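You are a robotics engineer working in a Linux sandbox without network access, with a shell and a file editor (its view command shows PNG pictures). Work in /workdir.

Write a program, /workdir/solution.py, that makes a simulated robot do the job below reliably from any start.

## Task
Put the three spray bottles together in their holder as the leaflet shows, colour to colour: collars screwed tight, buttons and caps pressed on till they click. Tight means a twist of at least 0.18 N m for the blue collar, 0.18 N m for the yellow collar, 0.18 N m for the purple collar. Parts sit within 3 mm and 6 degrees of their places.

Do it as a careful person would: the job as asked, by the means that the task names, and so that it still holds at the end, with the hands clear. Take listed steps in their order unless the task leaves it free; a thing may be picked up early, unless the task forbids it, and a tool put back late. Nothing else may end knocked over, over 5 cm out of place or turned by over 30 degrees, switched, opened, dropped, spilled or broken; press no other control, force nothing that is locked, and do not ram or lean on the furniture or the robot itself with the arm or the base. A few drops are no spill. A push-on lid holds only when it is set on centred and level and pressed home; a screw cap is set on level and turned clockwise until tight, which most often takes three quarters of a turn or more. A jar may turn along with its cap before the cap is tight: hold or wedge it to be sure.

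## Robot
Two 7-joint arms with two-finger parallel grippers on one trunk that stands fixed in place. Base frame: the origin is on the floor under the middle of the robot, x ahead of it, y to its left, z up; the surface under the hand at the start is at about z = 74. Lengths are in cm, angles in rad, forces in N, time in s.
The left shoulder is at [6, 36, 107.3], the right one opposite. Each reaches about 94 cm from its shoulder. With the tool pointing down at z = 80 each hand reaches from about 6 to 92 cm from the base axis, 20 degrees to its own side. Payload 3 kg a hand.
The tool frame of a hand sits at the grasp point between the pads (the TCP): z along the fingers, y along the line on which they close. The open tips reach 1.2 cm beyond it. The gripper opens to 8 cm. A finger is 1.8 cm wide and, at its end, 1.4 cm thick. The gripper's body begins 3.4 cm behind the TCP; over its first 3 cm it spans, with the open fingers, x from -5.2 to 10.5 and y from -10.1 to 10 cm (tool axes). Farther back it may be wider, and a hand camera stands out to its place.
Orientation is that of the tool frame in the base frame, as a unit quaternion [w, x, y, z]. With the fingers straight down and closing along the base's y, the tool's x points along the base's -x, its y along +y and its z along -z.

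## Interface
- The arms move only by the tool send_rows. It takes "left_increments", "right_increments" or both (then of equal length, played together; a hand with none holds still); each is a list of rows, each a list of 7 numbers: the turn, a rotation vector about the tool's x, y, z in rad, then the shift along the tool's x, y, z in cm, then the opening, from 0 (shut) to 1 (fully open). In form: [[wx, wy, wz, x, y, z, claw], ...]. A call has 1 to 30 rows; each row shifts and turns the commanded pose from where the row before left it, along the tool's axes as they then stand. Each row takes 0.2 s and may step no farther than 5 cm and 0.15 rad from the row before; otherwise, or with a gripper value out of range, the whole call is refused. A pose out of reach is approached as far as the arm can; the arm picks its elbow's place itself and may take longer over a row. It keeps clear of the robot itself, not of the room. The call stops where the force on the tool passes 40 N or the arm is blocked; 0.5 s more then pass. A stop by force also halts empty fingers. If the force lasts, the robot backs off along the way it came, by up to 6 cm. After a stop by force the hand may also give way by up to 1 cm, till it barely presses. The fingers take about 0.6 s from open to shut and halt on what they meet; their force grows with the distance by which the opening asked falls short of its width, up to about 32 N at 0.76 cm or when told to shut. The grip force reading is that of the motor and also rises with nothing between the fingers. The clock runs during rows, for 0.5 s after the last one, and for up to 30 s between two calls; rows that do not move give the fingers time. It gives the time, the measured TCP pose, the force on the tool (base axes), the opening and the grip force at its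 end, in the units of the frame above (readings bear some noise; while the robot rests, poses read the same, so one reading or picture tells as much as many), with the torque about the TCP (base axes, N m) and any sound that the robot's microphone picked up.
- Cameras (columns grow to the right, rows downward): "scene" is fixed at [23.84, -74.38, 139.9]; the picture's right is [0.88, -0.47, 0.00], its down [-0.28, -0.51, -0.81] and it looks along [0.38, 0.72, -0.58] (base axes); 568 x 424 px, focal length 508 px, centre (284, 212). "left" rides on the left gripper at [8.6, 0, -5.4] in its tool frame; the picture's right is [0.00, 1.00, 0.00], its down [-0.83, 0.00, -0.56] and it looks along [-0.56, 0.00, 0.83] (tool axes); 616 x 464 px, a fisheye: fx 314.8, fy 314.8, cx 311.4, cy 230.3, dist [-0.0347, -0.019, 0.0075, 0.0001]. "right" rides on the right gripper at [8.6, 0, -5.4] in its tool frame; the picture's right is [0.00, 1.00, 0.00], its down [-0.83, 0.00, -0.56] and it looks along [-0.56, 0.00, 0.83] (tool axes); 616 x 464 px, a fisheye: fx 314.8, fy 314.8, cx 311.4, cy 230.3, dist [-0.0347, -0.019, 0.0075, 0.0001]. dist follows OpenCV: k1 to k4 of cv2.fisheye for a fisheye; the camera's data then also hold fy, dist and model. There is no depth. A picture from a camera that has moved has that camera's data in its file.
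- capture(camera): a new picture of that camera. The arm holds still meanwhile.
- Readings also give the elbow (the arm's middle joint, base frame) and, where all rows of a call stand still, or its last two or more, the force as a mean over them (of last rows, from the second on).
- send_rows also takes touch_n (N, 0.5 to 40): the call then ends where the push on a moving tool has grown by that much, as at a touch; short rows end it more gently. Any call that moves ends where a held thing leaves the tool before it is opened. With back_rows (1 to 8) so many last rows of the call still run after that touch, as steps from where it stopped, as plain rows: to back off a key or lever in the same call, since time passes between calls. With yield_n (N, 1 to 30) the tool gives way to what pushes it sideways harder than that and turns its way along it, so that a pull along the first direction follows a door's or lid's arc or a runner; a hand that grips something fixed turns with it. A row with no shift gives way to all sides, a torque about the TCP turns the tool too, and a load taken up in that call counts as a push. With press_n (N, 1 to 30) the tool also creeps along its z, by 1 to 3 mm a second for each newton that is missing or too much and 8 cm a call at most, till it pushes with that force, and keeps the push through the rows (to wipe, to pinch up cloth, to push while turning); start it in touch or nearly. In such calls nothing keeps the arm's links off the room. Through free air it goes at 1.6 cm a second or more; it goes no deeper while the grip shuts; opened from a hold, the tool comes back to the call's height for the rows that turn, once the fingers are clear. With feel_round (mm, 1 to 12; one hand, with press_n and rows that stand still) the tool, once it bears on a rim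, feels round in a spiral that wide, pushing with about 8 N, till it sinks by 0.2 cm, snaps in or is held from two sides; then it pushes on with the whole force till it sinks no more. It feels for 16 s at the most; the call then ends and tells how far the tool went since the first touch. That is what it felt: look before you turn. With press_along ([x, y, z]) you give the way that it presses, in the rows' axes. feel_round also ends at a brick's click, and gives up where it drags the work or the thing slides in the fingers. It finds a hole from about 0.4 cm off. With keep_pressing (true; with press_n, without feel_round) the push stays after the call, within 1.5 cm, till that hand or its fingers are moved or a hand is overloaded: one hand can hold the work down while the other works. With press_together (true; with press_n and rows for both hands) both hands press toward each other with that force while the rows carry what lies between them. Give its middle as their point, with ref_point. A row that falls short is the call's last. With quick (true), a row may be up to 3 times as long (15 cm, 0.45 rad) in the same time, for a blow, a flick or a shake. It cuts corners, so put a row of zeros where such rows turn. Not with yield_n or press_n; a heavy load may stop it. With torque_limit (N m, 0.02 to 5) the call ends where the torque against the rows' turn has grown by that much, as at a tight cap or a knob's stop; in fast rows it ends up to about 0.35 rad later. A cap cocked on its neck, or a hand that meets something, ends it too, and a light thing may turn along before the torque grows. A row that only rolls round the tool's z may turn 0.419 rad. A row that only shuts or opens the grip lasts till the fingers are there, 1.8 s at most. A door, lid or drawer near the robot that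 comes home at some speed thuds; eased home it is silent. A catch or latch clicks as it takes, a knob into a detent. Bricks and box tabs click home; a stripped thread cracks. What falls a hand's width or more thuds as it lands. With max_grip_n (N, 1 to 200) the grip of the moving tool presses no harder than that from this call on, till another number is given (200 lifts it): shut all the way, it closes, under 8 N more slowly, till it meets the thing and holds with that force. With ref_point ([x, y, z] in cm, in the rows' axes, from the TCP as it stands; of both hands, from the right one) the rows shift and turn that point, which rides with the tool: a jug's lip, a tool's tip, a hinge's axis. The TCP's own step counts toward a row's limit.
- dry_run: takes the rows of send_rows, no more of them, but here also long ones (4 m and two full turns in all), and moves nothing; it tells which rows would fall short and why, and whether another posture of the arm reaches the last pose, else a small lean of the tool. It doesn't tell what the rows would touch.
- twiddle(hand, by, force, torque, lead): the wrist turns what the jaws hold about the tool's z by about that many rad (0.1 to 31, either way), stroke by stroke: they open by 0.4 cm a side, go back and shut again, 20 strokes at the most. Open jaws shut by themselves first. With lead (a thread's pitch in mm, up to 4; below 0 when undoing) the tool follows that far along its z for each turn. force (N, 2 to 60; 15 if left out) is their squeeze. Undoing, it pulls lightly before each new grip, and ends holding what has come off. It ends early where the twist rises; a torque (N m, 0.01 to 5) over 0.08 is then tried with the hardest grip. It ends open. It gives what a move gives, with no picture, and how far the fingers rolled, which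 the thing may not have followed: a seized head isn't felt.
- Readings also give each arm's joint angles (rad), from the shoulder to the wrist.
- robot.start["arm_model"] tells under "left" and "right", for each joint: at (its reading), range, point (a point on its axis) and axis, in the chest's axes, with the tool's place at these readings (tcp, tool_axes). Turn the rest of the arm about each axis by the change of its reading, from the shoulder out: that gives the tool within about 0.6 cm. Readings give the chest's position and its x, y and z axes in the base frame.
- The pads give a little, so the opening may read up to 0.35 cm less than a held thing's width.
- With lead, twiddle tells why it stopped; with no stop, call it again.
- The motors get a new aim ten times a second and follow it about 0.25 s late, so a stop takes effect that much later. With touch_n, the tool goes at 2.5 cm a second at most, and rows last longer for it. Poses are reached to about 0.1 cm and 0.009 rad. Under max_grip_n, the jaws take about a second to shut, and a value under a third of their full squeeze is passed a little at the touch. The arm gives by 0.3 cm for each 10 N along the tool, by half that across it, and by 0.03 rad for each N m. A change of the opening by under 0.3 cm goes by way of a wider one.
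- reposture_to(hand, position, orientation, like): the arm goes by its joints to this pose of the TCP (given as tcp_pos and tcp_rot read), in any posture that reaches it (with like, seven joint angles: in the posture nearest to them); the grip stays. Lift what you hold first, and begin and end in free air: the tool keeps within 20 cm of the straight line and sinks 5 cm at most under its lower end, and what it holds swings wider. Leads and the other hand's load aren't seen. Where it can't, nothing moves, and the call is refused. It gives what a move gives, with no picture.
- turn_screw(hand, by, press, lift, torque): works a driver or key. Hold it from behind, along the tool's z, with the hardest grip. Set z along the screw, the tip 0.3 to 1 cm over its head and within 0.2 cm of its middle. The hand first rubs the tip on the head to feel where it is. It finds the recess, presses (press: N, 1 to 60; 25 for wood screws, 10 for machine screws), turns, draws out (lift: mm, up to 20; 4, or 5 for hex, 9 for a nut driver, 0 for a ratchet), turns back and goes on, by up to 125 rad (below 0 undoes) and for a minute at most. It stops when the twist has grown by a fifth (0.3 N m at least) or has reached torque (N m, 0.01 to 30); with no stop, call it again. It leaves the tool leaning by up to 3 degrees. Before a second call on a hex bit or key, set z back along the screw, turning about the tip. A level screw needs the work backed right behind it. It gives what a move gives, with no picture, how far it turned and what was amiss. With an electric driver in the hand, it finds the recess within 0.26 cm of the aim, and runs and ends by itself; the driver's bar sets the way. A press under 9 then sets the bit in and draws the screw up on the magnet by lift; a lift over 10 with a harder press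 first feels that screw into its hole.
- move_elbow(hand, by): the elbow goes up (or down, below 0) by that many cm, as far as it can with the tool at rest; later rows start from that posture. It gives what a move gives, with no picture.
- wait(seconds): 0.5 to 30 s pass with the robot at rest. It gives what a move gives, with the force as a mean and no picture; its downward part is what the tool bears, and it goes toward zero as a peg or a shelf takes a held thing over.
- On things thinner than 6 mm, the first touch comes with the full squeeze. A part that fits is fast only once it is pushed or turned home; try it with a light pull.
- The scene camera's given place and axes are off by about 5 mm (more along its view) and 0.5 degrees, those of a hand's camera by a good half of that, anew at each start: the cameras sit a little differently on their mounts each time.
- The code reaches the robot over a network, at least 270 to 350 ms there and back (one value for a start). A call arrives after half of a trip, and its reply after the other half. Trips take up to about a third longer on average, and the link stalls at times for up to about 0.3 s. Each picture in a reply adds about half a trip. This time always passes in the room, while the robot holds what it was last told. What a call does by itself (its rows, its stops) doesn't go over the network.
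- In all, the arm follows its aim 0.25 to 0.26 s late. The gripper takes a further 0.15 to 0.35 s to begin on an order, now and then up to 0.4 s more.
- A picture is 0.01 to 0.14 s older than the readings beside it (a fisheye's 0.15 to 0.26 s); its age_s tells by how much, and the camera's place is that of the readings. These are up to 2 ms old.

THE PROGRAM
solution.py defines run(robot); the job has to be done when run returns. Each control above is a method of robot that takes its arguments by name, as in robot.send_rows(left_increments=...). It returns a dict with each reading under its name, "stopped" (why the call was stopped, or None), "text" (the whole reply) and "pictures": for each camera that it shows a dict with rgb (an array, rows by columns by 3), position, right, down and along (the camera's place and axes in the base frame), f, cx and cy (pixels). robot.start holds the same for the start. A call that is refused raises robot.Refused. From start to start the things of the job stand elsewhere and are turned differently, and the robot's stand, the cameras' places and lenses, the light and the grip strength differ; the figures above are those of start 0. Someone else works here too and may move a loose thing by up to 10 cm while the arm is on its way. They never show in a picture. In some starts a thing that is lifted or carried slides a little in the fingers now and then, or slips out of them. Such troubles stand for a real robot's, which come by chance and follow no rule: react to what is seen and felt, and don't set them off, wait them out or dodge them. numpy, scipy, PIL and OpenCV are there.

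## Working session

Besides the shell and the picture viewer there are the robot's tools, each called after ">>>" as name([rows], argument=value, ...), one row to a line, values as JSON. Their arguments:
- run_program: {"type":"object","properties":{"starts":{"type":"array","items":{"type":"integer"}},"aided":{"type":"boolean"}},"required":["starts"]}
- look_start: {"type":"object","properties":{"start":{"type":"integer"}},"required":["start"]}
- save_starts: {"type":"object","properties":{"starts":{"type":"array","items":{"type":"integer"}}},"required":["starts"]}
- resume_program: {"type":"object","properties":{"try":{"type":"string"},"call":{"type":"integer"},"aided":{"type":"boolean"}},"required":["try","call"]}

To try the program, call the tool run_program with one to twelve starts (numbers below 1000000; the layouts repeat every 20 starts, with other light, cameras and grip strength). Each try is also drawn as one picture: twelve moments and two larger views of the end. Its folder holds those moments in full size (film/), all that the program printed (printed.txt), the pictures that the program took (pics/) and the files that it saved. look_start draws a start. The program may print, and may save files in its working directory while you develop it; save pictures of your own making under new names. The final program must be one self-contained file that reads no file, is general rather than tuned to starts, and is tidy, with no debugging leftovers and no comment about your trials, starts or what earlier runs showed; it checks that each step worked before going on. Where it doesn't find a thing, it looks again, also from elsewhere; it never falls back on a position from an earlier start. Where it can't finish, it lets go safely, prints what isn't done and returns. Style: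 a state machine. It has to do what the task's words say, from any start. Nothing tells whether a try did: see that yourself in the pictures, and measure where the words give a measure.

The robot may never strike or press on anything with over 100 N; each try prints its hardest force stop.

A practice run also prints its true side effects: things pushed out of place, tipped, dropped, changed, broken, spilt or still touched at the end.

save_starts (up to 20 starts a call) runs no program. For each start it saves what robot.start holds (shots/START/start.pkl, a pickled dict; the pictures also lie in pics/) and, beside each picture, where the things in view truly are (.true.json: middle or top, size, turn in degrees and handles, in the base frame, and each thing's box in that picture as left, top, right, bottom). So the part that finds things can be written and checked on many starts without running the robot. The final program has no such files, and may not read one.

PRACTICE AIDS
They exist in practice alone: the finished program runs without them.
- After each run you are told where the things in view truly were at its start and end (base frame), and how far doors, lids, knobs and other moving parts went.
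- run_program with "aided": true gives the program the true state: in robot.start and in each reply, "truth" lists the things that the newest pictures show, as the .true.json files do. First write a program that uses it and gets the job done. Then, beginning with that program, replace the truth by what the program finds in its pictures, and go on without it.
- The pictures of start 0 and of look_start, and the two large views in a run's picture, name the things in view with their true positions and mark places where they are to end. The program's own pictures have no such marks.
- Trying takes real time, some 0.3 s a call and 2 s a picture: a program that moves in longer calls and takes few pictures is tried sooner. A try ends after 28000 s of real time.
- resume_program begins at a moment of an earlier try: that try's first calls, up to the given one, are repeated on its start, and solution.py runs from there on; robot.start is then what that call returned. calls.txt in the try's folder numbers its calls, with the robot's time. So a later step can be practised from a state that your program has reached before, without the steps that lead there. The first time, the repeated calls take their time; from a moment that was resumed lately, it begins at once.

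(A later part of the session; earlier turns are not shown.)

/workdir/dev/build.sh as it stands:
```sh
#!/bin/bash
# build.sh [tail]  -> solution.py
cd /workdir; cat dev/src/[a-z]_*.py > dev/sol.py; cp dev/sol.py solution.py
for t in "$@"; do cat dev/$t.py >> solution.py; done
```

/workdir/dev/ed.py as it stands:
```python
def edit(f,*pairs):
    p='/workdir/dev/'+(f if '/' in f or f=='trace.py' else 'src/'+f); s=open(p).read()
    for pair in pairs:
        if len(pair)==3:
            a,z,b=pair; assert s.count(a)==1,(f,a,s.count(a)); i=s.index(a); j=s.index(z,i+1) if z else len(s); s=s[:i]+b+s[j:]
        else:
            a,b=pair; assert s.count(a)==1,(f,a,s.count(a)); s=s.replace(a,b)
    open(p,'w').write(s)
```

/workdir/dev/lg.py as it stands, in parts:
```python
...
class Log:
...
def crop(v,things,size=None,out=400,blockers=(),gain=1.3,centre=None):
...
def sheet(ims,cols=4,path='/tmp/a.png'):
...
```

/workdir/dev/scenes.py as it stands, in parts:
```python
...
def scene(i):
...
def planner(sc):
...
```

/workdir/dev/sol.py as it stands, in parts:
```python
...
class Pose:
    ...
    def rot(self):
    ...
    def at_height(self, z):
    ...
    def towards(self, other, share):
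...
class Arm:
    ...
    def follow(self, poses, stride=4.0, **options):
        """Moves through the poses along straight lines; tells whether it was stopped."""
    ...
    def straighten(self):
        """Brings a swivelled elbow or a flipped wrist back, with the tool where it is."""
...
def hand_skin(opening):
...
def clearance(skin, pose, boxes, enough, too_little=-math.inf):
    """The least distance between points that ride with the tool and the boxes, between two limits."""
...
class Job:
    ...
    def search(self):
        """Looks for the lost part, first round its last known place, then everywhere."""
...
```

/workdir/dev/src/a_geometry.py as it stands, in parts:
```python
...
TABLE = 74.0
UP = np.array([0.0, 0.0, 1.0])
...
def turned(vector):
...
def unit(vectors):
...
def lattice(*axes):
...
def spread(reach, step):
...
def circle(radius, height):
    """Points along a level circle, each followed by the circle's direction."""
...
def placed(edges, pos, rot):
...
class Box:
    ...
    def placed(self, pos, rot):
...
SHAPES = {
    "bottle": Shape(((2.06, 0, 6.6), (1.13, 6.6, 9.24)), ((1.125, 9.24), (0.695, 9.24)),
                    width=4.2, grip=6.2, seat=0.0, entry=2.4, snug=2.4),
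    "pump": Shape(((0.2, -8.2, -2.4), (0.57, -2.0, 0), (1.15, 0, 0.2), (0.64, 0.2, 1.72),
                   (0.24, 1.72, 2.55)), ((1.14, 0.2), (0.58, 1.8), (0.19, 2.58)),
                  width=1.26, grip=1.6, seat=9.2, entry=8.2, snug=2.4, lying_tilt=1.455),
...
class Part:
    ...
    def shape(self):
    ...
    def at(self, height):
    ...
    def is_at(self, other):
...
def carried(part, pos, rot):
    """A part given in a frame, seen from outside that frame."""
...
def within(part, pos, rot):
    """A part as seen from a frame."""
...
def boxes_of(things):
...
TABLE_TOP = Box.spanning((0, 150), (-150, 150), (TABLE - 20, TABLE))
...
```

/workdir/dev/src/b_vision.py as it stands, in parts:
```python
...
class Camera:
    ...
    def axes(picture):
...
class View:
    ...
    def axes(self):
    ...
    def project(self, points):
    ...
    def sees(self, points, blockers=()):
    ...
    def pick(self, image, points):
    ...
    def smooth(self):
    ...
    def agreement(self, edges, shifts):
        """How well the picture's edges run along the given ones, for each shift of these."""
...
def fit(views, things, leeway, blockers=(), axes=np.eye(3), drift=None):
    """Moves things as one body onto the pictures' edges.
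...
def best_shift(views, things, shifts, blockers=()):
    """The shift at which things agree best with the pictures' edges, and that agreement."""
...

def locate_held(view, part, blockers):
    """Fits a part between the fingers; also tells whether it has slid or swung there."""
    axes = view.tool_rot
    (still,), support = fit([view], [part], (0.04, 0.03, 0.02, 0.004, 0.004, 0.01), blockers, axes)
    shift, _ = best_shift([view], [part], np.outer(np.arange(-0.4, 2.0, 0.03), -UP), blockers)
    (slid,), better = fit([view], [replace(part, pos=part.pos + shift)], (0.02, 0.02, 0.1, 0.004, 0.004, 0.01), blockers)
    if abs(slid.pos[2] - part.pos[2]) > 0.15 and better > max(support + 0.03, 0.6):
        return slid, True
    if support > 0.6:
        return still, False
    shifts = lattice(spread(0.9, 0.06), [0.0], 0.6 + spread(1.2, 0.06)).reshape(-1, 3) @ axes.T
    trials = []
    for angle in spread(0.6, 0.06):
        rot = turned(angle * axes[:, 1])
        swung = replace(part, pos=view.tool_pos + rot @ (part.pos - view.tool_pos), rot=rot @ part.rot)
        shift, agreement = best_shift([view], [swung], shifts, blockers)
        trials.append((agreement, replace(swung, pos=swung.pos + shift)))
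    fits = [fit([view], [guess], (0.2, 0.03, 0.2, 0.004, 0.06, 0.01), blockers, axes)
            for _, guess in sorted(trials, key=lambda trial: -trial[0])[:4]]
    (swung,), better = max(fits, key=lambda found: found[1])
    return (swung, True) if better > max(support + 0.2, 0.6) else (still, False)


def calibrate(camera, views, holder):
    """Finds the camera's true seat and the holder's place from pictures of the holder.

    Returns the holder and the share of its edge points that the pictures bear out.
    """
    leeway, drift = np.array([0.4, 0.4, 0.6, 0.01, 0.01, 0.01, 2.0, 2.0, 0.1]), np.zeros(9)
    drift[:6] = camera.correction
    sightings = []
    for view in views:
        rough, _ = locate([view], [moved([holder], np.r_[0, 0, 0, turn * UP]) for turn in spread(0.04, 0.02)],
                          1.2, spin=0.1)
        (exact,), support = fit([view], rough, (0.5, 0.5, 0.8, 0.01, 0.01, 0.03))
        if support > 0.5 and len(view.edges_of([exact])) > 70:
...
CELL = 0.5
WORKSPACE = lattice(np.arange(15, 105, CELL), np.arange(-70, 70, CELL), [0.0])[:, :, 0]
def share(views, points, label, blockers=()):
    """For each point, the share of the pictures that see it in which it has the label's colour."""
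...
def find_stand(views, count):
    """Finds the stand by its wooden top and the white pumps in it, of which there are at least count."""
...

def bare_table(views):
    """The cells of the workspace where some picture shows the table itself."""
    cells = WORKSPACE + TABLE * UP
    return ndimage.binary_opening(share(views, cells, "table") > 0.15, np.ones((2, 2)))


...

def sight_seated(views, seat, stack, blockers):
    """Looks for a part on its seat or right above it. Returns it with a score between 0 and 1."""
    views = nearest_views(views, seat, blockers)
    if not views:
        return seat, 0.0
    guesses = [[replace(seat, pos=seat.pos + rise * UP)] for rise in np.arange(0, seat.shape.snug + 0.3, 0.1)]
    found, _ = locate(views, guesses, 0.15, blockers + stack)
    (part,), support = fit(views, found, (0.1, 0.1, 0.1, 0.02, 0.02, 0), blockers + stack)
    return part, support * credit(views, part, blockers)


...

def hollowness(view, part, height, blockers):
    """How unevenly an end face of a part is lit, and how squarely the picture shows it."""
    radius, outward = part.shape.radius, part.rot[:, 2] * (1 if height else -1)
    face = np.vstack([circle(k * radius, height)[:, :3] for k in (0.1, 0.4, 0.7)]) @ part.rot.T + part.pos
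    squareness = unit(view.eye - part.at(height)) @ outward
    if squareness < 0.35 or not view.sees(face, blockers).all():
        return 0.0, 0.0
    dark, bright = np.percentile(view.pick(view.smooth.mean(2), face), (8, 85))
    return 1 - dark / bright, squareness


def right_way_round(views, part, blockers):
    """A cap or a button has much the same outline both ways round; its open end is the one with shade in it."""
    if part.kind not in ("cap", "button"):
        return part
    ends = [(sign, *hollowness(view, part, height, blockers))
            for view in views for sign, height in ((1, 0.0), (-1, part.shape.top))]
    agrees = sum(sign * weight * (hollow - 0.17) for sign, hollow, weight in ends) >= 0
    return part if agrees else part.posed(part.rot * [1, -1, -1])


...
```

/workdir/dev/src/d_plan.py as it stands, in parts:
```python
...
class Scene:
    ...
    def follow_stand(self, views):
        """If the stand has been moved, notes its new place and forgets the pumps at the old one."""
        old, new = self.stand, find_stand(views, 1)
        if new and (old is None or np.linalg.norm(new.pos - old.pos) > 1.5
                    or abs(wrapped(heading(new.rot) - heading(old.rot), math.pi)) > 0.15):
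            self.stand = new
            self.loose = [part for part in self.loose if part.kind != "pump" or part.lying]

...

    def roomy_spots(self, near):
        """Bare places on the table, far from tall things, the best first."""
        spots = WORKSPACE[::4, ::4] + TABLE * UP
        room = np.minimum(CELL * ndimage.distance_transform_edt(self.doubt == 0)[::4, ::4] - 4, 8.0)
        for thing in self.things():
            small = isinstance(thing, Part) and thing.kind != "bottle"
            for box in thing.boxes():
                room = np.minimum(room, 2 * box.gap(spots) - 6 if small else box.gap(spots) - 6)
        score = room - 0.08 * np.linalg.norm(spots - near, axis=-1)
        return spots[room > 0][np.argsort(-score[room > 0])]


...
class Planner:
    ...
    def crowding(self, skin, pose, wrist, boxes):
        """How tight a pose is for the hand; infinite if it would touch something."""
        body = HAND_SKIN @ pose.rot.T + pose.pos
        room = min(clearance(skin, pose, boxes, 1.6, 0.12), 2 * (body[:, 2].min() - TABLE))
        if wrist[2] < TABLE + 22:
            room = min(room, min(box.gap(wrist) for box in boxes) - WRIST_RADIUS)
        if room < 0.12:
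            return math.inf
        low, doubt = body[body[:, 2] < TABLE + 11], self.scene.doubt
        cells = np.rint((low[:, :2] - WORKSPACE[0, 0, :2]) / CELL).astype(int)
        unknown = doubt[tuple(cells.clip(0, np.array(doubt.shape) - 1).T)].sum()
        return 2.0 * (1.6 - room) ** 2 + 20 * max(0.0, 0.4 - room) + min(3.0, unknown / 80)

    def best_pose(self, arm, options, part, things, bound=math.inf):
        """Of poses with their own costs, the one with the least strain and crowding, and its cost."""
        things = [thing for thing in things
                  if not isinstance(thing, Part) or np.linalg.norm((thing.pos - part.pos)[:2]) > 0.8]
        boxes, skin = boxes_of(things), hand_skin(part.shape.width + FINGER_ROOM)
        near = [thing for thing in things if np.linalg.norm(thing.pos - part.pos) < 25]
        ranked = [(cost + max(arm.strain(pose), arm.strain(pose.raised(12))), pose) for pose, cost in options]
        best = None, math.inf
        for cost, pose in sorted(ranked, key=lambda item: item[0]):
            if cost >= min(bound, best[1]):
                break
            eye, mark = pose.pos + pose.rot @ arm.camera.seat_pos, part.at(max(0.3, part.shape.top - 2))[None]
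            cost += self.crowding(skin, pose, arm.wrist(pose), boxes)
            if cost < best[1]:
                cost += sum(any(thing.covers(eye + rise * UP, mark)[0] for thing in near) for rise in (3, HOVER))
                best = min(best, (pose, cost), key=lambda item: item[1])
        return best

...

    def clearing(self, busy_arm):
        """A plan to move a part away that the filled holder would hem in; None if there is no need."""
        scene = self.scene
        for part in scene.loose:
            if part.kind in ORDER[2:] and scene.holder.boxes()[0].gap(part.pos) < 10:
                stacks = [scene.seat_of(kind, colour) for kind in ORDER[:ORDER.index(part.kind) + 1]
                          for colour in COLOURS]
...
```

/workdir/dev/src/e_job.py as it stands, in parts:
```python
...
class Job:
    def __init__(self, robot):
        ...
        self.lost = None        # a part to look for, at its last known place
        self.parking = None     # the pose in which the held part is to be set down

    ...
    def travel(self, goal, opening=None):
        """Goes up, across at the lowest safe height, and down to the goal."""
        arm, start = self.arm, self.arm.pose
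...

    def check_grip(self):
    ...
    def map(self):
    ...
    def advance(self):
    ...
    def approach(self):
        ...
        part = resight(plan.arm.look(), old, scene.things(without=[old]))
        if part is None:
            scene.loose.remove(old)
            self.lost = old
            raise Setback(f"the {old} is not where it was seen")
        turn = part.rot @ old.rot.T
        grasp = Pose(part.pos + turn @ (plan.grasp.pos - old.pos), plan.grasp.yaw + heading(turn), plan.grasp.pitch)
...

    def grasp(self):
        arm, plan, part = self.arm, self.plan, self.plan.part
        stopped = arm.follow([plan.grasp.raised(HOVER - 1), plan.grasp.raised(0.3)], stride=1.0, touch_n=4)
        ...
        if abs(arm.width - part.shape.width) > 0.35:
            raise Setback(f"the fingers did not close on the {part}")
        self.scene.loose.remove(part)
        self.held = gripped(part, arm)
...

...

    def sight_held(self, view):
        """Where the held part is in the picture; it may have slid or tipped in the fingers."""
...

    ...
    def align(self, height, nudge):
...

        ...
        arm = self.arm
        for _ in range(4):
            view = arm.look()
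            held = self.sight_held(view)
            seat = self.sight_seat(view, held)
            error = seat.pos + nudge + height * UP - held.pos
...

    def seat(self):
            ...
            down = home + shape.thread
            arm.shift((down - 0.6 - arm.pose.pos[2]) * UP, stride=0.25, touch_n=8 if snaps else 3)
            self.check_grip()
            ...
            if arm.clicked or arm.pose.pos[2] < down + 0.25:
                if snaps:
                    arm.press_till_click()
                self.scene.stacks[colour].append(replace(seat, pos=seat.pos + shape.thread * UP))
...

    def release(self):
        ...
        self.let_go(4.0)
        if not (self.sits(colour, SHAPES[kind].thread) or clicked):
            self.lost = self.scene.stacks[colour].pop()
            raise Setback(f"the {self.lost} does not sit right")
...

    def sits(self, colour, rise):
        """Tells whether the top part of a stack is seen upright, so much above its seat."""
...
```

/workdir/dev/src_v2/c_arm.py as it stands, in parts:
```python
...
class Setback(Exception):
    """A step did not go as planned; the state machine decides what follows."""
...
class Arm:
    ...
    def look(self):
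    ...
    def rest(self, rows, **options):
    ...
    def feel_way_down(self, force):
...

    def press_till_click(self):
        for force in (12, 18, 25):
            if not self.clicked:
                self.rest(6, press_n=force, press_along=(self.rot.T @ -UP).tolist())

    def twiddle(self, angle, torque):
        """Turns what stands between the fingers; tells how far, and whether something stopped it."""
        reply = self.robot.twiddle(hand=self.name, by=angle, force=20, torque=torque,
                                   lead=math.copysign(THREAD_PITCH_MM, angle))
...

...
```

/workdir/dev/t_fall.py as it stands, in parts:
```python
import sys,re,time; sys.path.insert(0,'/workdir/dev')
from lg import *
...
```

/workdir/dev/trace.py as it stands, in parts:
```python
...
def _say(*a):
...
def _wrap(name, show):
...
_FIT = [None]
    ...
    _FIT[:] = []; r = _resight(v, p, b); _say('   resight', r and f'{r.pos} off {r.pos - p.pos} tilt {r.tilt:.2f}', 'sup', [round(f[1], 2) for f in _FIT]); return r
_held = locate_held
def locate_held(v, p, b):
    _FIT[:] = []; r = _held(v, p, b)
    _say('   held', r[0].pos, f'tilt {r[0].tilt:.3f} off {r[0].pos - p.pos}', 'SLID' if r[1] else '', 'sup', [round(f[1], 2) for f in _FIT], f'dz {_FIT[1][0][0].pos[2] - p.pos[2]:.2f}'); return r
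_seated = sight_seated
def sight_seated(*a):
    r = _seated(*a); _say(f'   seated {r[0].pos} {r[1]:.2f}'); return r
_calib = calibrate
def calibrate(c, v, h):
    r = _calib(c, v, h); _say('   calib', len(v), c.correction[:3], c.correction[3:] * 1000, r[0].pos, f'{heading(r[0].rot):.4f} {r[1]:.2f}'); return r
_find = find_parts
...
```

View /tmp/a.png

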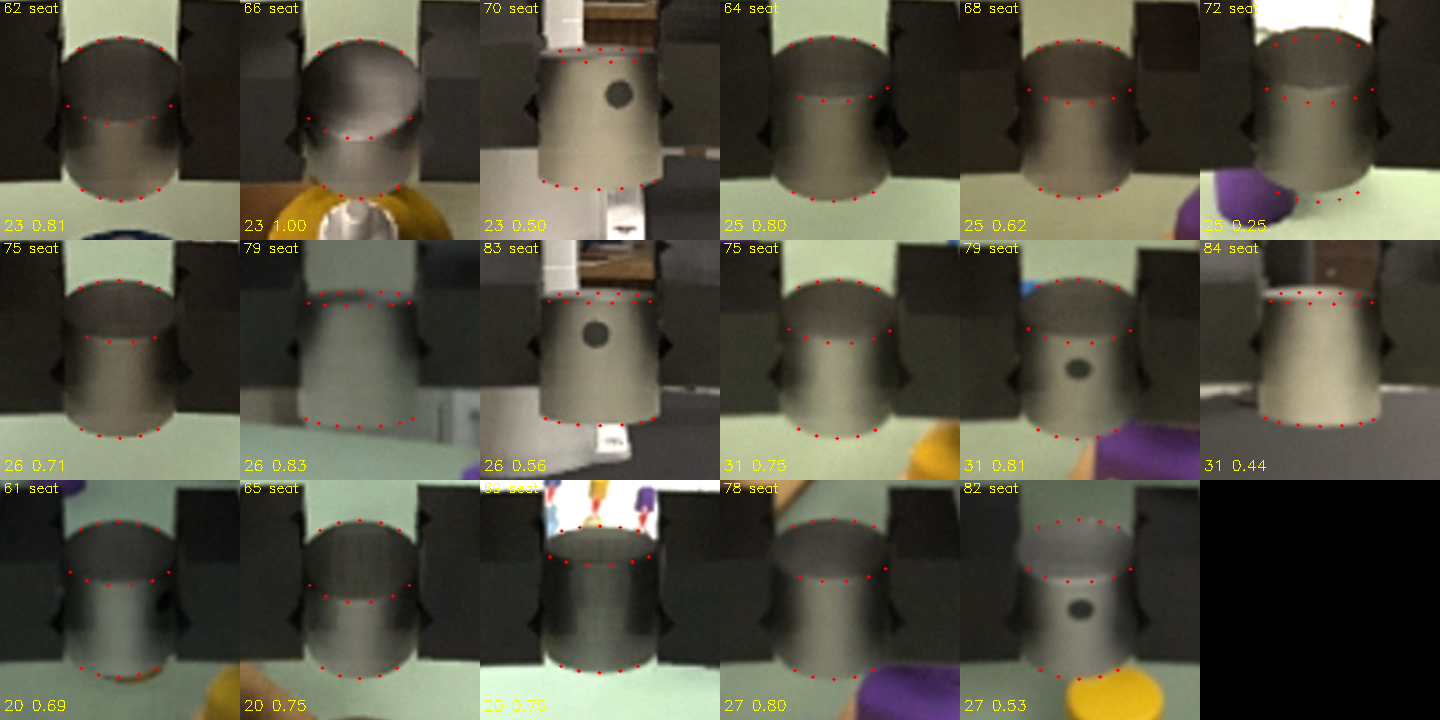

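```bash
cd /workdir; for r in runs/020_* runs/019_* runs/023_*; do echo -n "$(basename $r) $(grep -c 'heard: snap' $r/trace.txt)/$(grep -cE "^RELEASE.*(button|cap)" $r/trace.txt)  "; done; echo; cat dev/t_fall.py; cat > /tmp/v9.py <<'E'
import sys,re; sys.path.insert(0,'/workdir/dev')
from lg import *
def rim(view,part,height):
    r={'cap':1.23,'button':0.25}[part.kind]
    edges=placed(circle(r,height),part.pos,part.rot)
    shifts=lattice(*[spread(0.1,0.05)]*3).reshape(-1,3)
    return view.agreement(edges,shifts).max()/len(edges)
def flat(view,part,height):
    radius=part.shape.radius
    loc=np.vstack([circle(k * radius, height)[:, :3] for k in (0.1, 0.3,0.5, 0.7)]); face=loc@ part.rot.T + part.pos
    b=np.log(view.pick(view.smooth.mean(2), face)+4); A=np.c_[loc[:,:2],np.ones(len(loc))]
    return np.std(b-A@np.linalg.lstsq(A,b,rcond=None)[0])
ims=[]
for run in ('023_start42','023_start41','023_start44'):
    L=Log(run); looks=[]
    for line in open(f'runs/{run}/trace.txt'):
        m=re.search(r'look #(\d+)',line)
        if m: looks.append(int(m.group(1)))
        m=re.search(r'fallen (\w+ )?(cap|button) (\d) 6.0 \[(.*?)\] ax \[(.*?)\] (\S+)',line)
        if m and float(m.group(6))>0.6:
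            c=np.array(m.group(4).split(),float); ax=unit(np.array(m.group(5).split(),float))
            x=unit(np.cross([0.3,0.5,0.1],ax)); rot=np.column_stack([x,np.cross(ax,x),ax])
            p=Part(m.group(2),'white',np.zeros(3),rot); p.pos=c-p.middle
            for n in looks[-int(m.group(3)):]:
                v=L[n]
                for h in (0.0,p.shape.top):
                    ho,sq=hollowness(v,p,h,[])
                    if sq:
                        im=crop(v,[],size=315*(3 if p.kind=='cap' else 1.4)/np.linalg.norm(v.eye-c),centre=c,out=130,gain=1.2)
                        cv2.putText(im,f'{ho:.2f} {rim(v,p,h):.2f} {flat(v,p,h):.2f}',(1,125),0,.42,(255,0,0)); ims.append(im)
sheet(ims,11)
E
python3 /tmp/v9.py
```

```text
020_start20 6/6  020_start23 6/6  020_start25 6/6  020_start26 6/6  020_start27 4/4  020_start31 5/5  020_start36 4/4  020_start39 6/6  019_start0 4/4  019_start7 4/4  023_start41 3/3  023_start42 6/7  023_start44 6/6  
import sys,re,time; sys.path.insert(0,'/workdir/dev')
from lg import *
def cases(run):
    L=Log(run); idx=[i for i in range(len(L)) if L.L[i]['tag']=='search']; groups=[]
    for i in idx:
        if groups and groups[-1][-1]==i-1 and len(groups[-1])<3: groups[-1].append(i)
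        else: groups.append([i])
    for g in groups:
        V=[L[i] for i in g]
        if len(V)>1 and V[0].job['lost'] is not None: yield V
def centre(p): return p.at((p.shape.top+p.shape.bottom)/2)
if __name__=='__main__':
  ims=[]
  for run in sys.argv[2:]:
    for V in cases(run):
        lost=V[0].job['lost']; sc=V[-1].scene
        if sys.argv[1] not in ('all',lost.kind): continue
        t0=time.time(); found=find_fallen(V,lost,lost.pos,24,sc.things()); dt=time.time()-t0
        T=[t for v in V[::-1] for t in v.truth if t['name'].split()[-1]==lost.kind and (lost.colour=='white' or t['name'].startswith(lost.colour))]
        out=[]
        for p,s in found[:3]:
            t=min(T,key=lambda t:np.linalg.norm(centre(p)-t['centre'])) if T else None
            e=np.linalg.norm(centre(p)-t['centre']) if t else 99
            out.append(f"{s:.2f} err {e:.2f} tilt {math.degrees(p.tilt):.0f}/{t and t['tilt']}")
        print(run[-2:],V[0].n,len(V),lost,f'{dt:.1f}s',len(found),' | '.join(out),flush=True)
```

View /tmp/a.png

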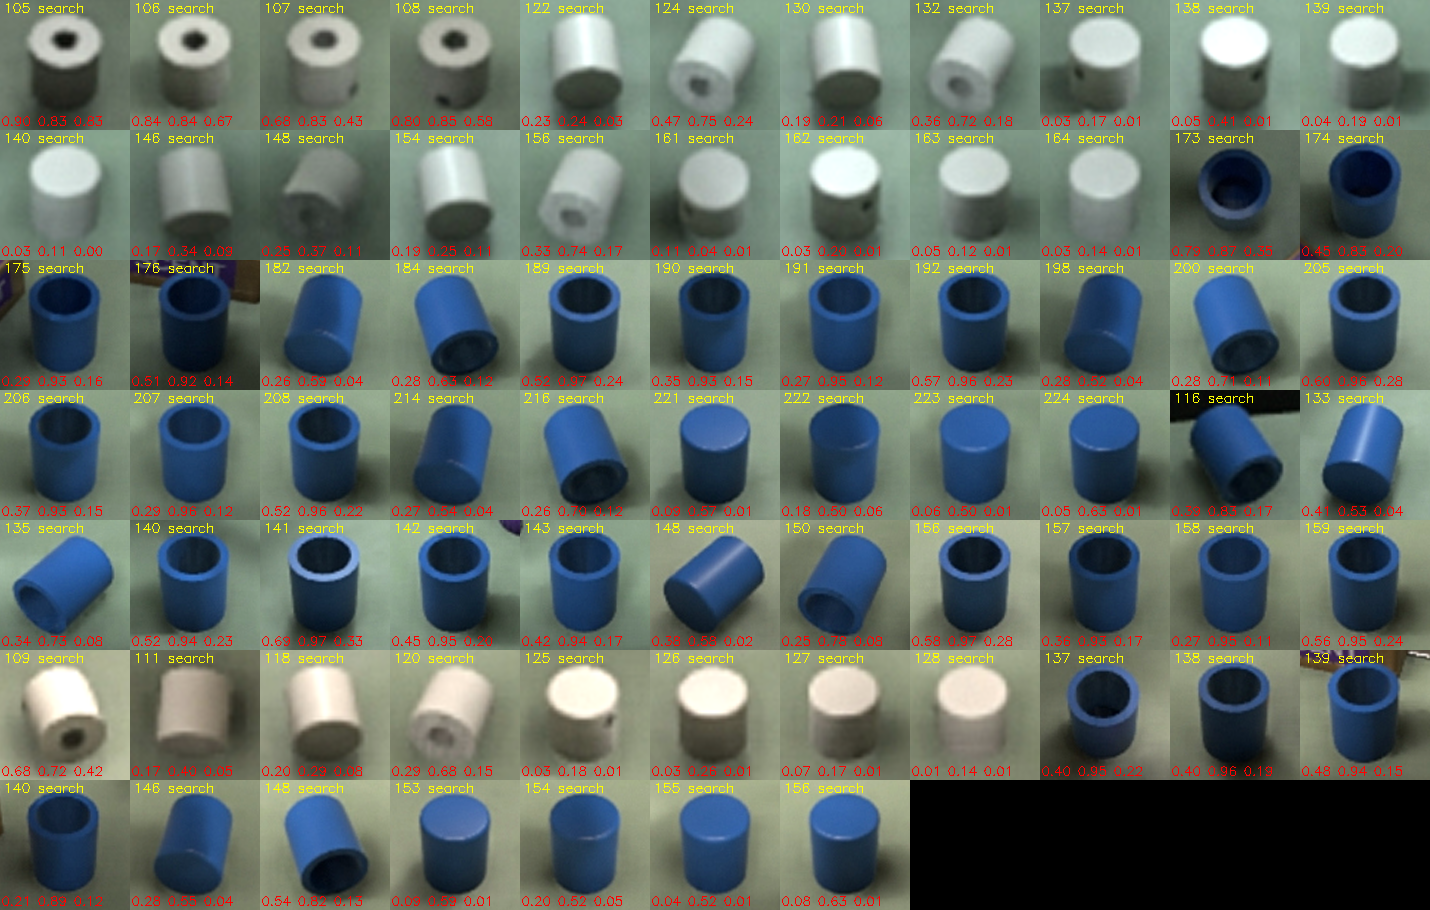

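```bash
cd /workdir; cp -r dev/src dev/src_v3; cat > /tmp/e1.py <<'E'
import sys; sys.path.insert(0,'/workdir/dev')
from ed import edit
edit('b_vision.py',
('def locate_held(view, part, blockers):','def calibrate(camera',
'''def locate_held(view, part, blockers):
    """Fits a part that sits between the fingers as it is thought to. Returns it with its support."""
    (still,), support = fit([view], [part], (0.04, 0.03, 0.02, 0.004, 0.004, 0.01), blockers, view.tool_rot)
    return still, support


def pixels_apart(view, part, other):
    ends = [view.project(np.array([p.at(p.shape.bottom), p.at(p.shape.top)])) for p in (part, other)]
    return np.linalg.norm(ends[0] - ends[1], axis=1).max()


def locate_slipped(view, part, blockers):
    """The pose of a held part if it seems to have slid down or swung between the fingers, else None."""
    axes, (_, support) = view.tool_rot, locate_held(view, part, blockers)
    shift, _ = best_shift([view], [part], np.outer(np.arange(-0.4, 2.0, 0.03), -UP), blockers)
    leeway = (0.02, 0.02, 0.1, 0.004, 0.004, 0.01)
    (slid,), better = fit([view], [replace(part, pos=part.pos + shift)], leeway, blockers)
    if abs(slid.pos[2] - part.pos[2]) > 0.15 and better > max(support + 0.03, 0.6):
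        return slid
    if support > 0.6:
        return None
    shifts = lattice(spread(0.9, 0.06), [0.0], 0.6 + spread(1.2, 0.06)).reshape(-1, 3) @ axes.T
    trials = []
    for angle in spread(0.6, 0.06):
        rot = turned(angle * axes[:, 1])
        swung = replace(part, pos=view.tool_pos + rot @ (part.pos - view.tool_pos), rot=rot @ part.rot)
        shift, agreement = best_shift([view], [swung], shifts, blockers)
        trials.append((agreement, replace(swung, pos=swung.pos + shift)))
    fits = [fit([view], [guess], (0.2, 0.03, 0.2, 0.004, 0.06, 0.01), blockers, axes)
            for _, guess in sorted(trials, key=lambda trial: -trial[0])[:4]]
    (swung,), better = max(fits, key=lambda found: found[1])
    return swung if better > max(support + 0.2, 0.6) and pixels_apart(view, part, swung) > 5 else None


'''),
('def hollowness(view','def right_way_round',
'''def hollowness(view, part, height, blockers):
    """How patchily an end face of a part is lit, and how squarely the picture shows it."""
    radius, outward = part.shape.radius, part.rot[:, 2] * (1 if height else -1)
    rings = np.vstack([circle(k * radius, height)[:, :3] for k in (0.1, 0.3, 0.5, 0.7)])
    face = rings @ part.rot.T + part.pos
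    squareness = unit(view.eye - part.at(height)) @ outward
    if squareness < 0.35 or not view.sees(face, blockers).all():
        return 0.0, 0.0
    light, plane = np.log(view.pick(view.smooth.mean(2), face) + 4), rings * [1, 1, 0] + UP
    return np.std(light - plane @ np.linalg.lstsq(plane, light, rcond=None)[0]), squareness


'''),
('(hollow - 0.17)','(hollow - 0.07)'),
('def bare_table(views):','''def stand_is_gone(views, stand):
    """Tells whether the pictures show the place of the stand's top, and little wood there."""
    board = lattice([-2.1, 2.1], spread(8.2, 2.05), [0.0]).reshape(-1, 3) @ stand.rot.T + stand.pos
    seen = np.any([view.sees(board) for view in views], axis=0)
    return seen.mean() > 0.5 and share(views, board[seen], "wood").mean() < 0.55


def bare_table(views):'''))
edit('d_plan.py',
('''        old, new = self.stand, find_stand(views, 1)
''','''            self.stand = new
''','''        new = find_stand(views, 1) if self.stand is None or stand_is_gone(views, self.stand) else None
        if new:
'''))
edit('c_arm.py',
('''    def press_till_click(self):''','    def twiddle','''    def press_till_click(self):
        """Presses harder and harder on what the tool already touches, unless that gives way."""
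        floor = self.pose.pos[2] - 0.5
        for force in (12, 18, 25):
            if not self.clicked and self.pose.pos[2] > floor:
                self.rest(6, press_n=force, press_along=(self.rot.T @ -UP).tolist())

'''))
edit('e_job.py',
('    def sight_held(self, view):','    def sight_seat','''    def held_in(self, view):
        return carried(self.held, view.tool_pos, view.tool_rot)

    def check_hold(self):
        """Notes a slip of the held part if pictures from two heights agree on it. Returns the last one."""
        arm, things = self.arm, self.scene.things()
        view = arm.look()
        first = locate_slipped(view, self.held_in(view), things)
        if first is None:
            return view
        first = within(first, view.tool_pos, view.tool_rot)
        arm.shift(1.5 * UP)
        self.check_grip()
        view = arm.look()
        second = locate_slipped(view, self.held_in(view), things)
        if second and pixels_apart(view, second, carried(first, view.tool_pos, view.tool_rot)) < 5:
            self.held = within(second, view.tool_pos, view.tool_rot)
        return view

'''),
('''        for _ in range(4):
            view = arm.look()
            held = self.sight_held(view)
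''','''        for round_ in range(4):
            view = arm.look() if round_ else self.check_hold()
            held, _ = locate_held(view, self.held_in(view), self.scene.things())
'''),
('''            arm.shift((down - 0.6 - arm.pose.pos[2]) * UP''','''                if snaps:
''','''            touched = arm.shift((down - 0.7 - arm.pose.pos[2]) * UP, stride=0.25, touch_n=8 if snaps else 3)
            self.check_grip()
            caught = arm.pose.pos[2] > down + 0.25 and not arm.clicked
            if caught and (kind == "bottle" or attempt % 4 == 3 and kind != "collar"):
                arm.feel_way_down(12 if snaps else 7)
                self.check_grip()
            if arm.clicked or (touched or not snaps) and arm.pose.pos[2] < down + 0.25:
'''),
('''        if part is None:
            scene.loose.remove(old)
            self.lost = old
            raise Setback(f"the {old} is not where it was seen")
''','''        if part is None and not (self.missed and self.missed.is_at(old)):
            self.missed = old
            self.lose(old, "is not where it was seen")
        part = part or old
'''),
('''            raise Setback(f"the fingers did not close on the {part}")
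''','''            self.lose(part, "was not between the fingers")
'''),
('''    def grasp(self):
''','''    def lose(self, part, why):
        self.scene.loose.remove(part)
        self.lost = part
        raise Setback(f"the {part} {why}")

    def grasp(self):
'''),
('''        self.parking = None ''','''        self.missed = None      # the last part that a close picture failed to show
        self.parking = None '''))
edit('trace.py',
('_held = locate_held','_seated = ','''_held = locate_held
def locate_held(v, p, b):
    r = _held(v, p, b); _say('   held', r[0].pos, f'tilt {r[0].tilt:.3f} off {r[0].pos - p.pos} sup {r[1]:.2f}'); return r
_slipped = locate_slipped
def locate_slipped(v, p, b):
    _FIT[:] = []; r = _slipped(v, p, b)
    if r: _say('   SLID', r.pos, f'tilt {r.tilt:.3f} off {r.pos - p.pos} px {pixels_apart(v, p, r):.1f} sup', [round(f[1], 2) for f in _FIT])
    return r
_wrap('align', lambda s, a, r: f'home {r[1]:.2f}')
'''))
E
python3 /tmp/e1.py && dev/build.sh trace && python3 -c "import solution" && rm -f trace.txt; sed -n '/def follow_stand/,/def refit/p' dev/src/d_plan.py; sed -n '/def seat(self)/,/def release/p' dev/src/e_job.py
```

```text
    def follow_stand(self, views):
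        """If the stand has been moved, notes its new place and forgets the pumps at the old one."""
        new = find_stand(views, 1) if self.stand is None or stand_is_gone(views, self.stand) else None
        if new:
            self.stand = new
            self.loose = [part for part in self.loose if part.kind != "pump" or part.lying]

    def refit_stack(self, view, colour, others=()):
    def seat(self):
        """Lowers the part onto its seat; where it catches, tries again a little to the side."""
        arm, (kind, colour) = self.arm, self.steps[0]
        shape, snaps = SHAPES[kind], kind in ("button", "cap")
        arm.clicked = False
        for attempt in range(14):
            if abs(arm.width - shape.width) > 0.35:
                raise Setback(f"the {self.held} has slid too far in the fingers")
            nudge = 0.04 * math.sqrt(max(0, attempt - 1)) * spun(2.4 * attempt)[:, 0]
            seat, home = self.align(shape.snug + 0.25, nudge)
            down = home + shape.thread
            touched = arm.shift((down - 0.7 - arm.pose.pos[2]) * UP, stride=0.25, touch_n=8 if snaps else 3)
            self.check_grip()
            caught = arm.pose.pos[2] > down + 0.25 and not arm.clicked
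            if caught and (kind == "bottle" or attempt % 4 == 3 and kind != "collar"):
                arm.feel_way_down(12 if snaps else 7)
                self.check_grip()
            if arm.clicked or (touched or not snaps) and arm.pose.pos[2] < down + 0.25:
                if snaps:
                    arm.press_till_click()
                self.scene.stacks[colour].append(replace(seat, pos=seat.pos + shape.thread * UP))
                return State.RELEASE
            arm.shift((home + shape.snug + 0.25 - arm.pose.pos[2]) * UP)
        raise Setback(f"the {self.held} does not go home")

    def release(self):
```

```bash
cd /workdir; cat > /tmp/e1.py <<'E'
import sys; sys.path.insert(0,'/workdir/dev')
from ed import edit
edit('d_plan.py',
('''        low, doubt = body[body[:, 2] < TABLE + 11], self.scene.doubt
''','''    def best_pose''','''        return 2.0 * (1.6 - room) ** 2 + 20 * max(0.0, 0.4 - room) + min(3.0, self.scene.doubt_at(body) / 80)

'''),
('''    def roomy_spots(self''','''    def doubt_at(self, points):
        """How many of the points are low over places that may hold something unknown."""
        cells = np.rint((points[points[:, 2] < TABLE + 11, :2] - WORKSPACE[0, 0, :2]) / CELL).astype(int)
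        return self.doubt[tuple(cells.clip(0, np.array(self.doubt.shape) - 1).T)].sum()

    def roomy_spots(self'''),
('''    def clearing(self, busy_arm):''','''    def crossing(self, arm, goal, opening, held):
        """Poses that lead from above the hand to above the goal. A load stays low, so that it can't fall far."""
        start, boxes = arm.pose, boxes_of(self.scene.things()) + [TABLE_TOP]
        skin = np.vstack([hand_skin(opening)[::5]] + [box.skin(1.0) for box in (held.boxes() if held else [])])
        radius = min(40.0, *(np.linalg.norm((pose.pos - arm.shoulder)[:2]) for pose in (start, goal)))
        count = 2 + int(max(np.linalg.norm((goal.pos - start.pos)[:2]) / 3.6, abs(goal.yaw - start.yaw) / 0.125))
        poses = [start.towards(goal, k) for k in np.linspace(0, 1, count)]
        for pose in poses:
            outward = (pose.pos - arm.shoulder) * [1, 1, 0]
            pose.pos += unit(outward) * max(0.0, radius - np.linalg.norm(outward))

        def is_clear(pose):
            unsure = held and self.scene.doubt_at(skin @ pose.rot.T + pose.pos) > 5
            return not unsure and clearance(skin, pose, boxes, 2.5, 2.5) >= 2.5

        lowest = start.pos[2] + 4 if held else max(start.pos[2], goal.pos[2])
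        needs = [next((z for z in np.arange(lowest, 110, 2.0) if is_clear(pose.at_height(z))), 110) for pose in poses]
        needs[-1] = max(needs[-1], goal.pos[2])
        needs = ndimage.maximum_filter1d(np.array(needs, float), 5 if held else 2 * count)
        heights = np.minimum(np.maximum.accumulate(needs), np.maximum.accumulate(needs[::-1])[::-1])
        return [pose.at_height(z) for pose, z in zip(poses, heights)]

    def clearing(self, busy_arm):'''))
edit('e_job.py',
('''        """Goes up, across at the lowest safe height, and down to the goal."""''','''        self.check_grip()
        if stopped:''','''        """Goes up, across at a safe height, and down to the goal."""
        arm = self.arm
        first, *way = self.planner.crossing(arm, goal, max(arm.width, opening or 0), self.held)
        stopped = first.pos[2] > arm.pose.pos[2] + 0.2 and arm.follow([first])
        if not stopped:
            if first.pos[2] > 92 and not self.held:
                arm.straighten()
            arm.opening = arm.opening if opening is None else opening
            stopped = arm.follow(way + [goal])
'''),
('''        if part is None and not (self.missed and self.missed.is_at(old)):
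            self.missed = old
''','''        if part is None and not any(map(old.is_at, self.missed)):
'''),
('''        self.scene.loose.remove(part)
        self.lost = part
''','''        """Forgets where a part is; what has failed several times at one place is taken for no part."""
        self.scene.loose.remove(part)
        self.missed.append(part)
        if sum(map(part.is_at, self.missed)) > 2:
            self.scene.strays.append(part)
        self.lost = part
'''),
('''        self.missed = None      # the last part that a close picture failed to show
''','''        self.missed = []        # parts that were not there when the hand came for them
'''),
('''        if not (self.sits(colour, SHAPES[kind].thread) or clicked):
''','''        if not self.sits(colour, SHAPES[kind].thread):
            if clicked:
                self.undone.append(f"{kind} of the {colour} bottle: it clicked, but is not seen in its place")
                return self.advance()
'''))
E
python3 /tmp/e1.py && dev/build.sh trace && python3 -c "import solution" && rm -f trace.txt; sed -n '/def travel/,/def check_grip/p' dev/src/e_job.py
```

```text
    def travel(self, goal, opening=None):
        """Goes up, across at a safe height, and down to the goal."""
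        arm = self.arm
        first, *way = self.planner.crossing(arm, goal, max(arm.width, opening or 0), self.held)
        stopped = first.pos[2] > arm.pose.pos[2] + 0.2 and arm.follow([first])
        if not stopped:
            if first.pos[2] > 92 and not self.held:
                arm.straighten()
            arm.opening = arm.opening if opening is None else opening
            stopped = arm.follow(way + [goal])
        self.check_grip()
        if stopped:
            raise Setback("the arm was stopped on its way")
        if np.linalg.norm(arm.pose.pos - goal.pos) > 1.5:
            raise Setback("the arm fell short")

    def check_grip(self):
```

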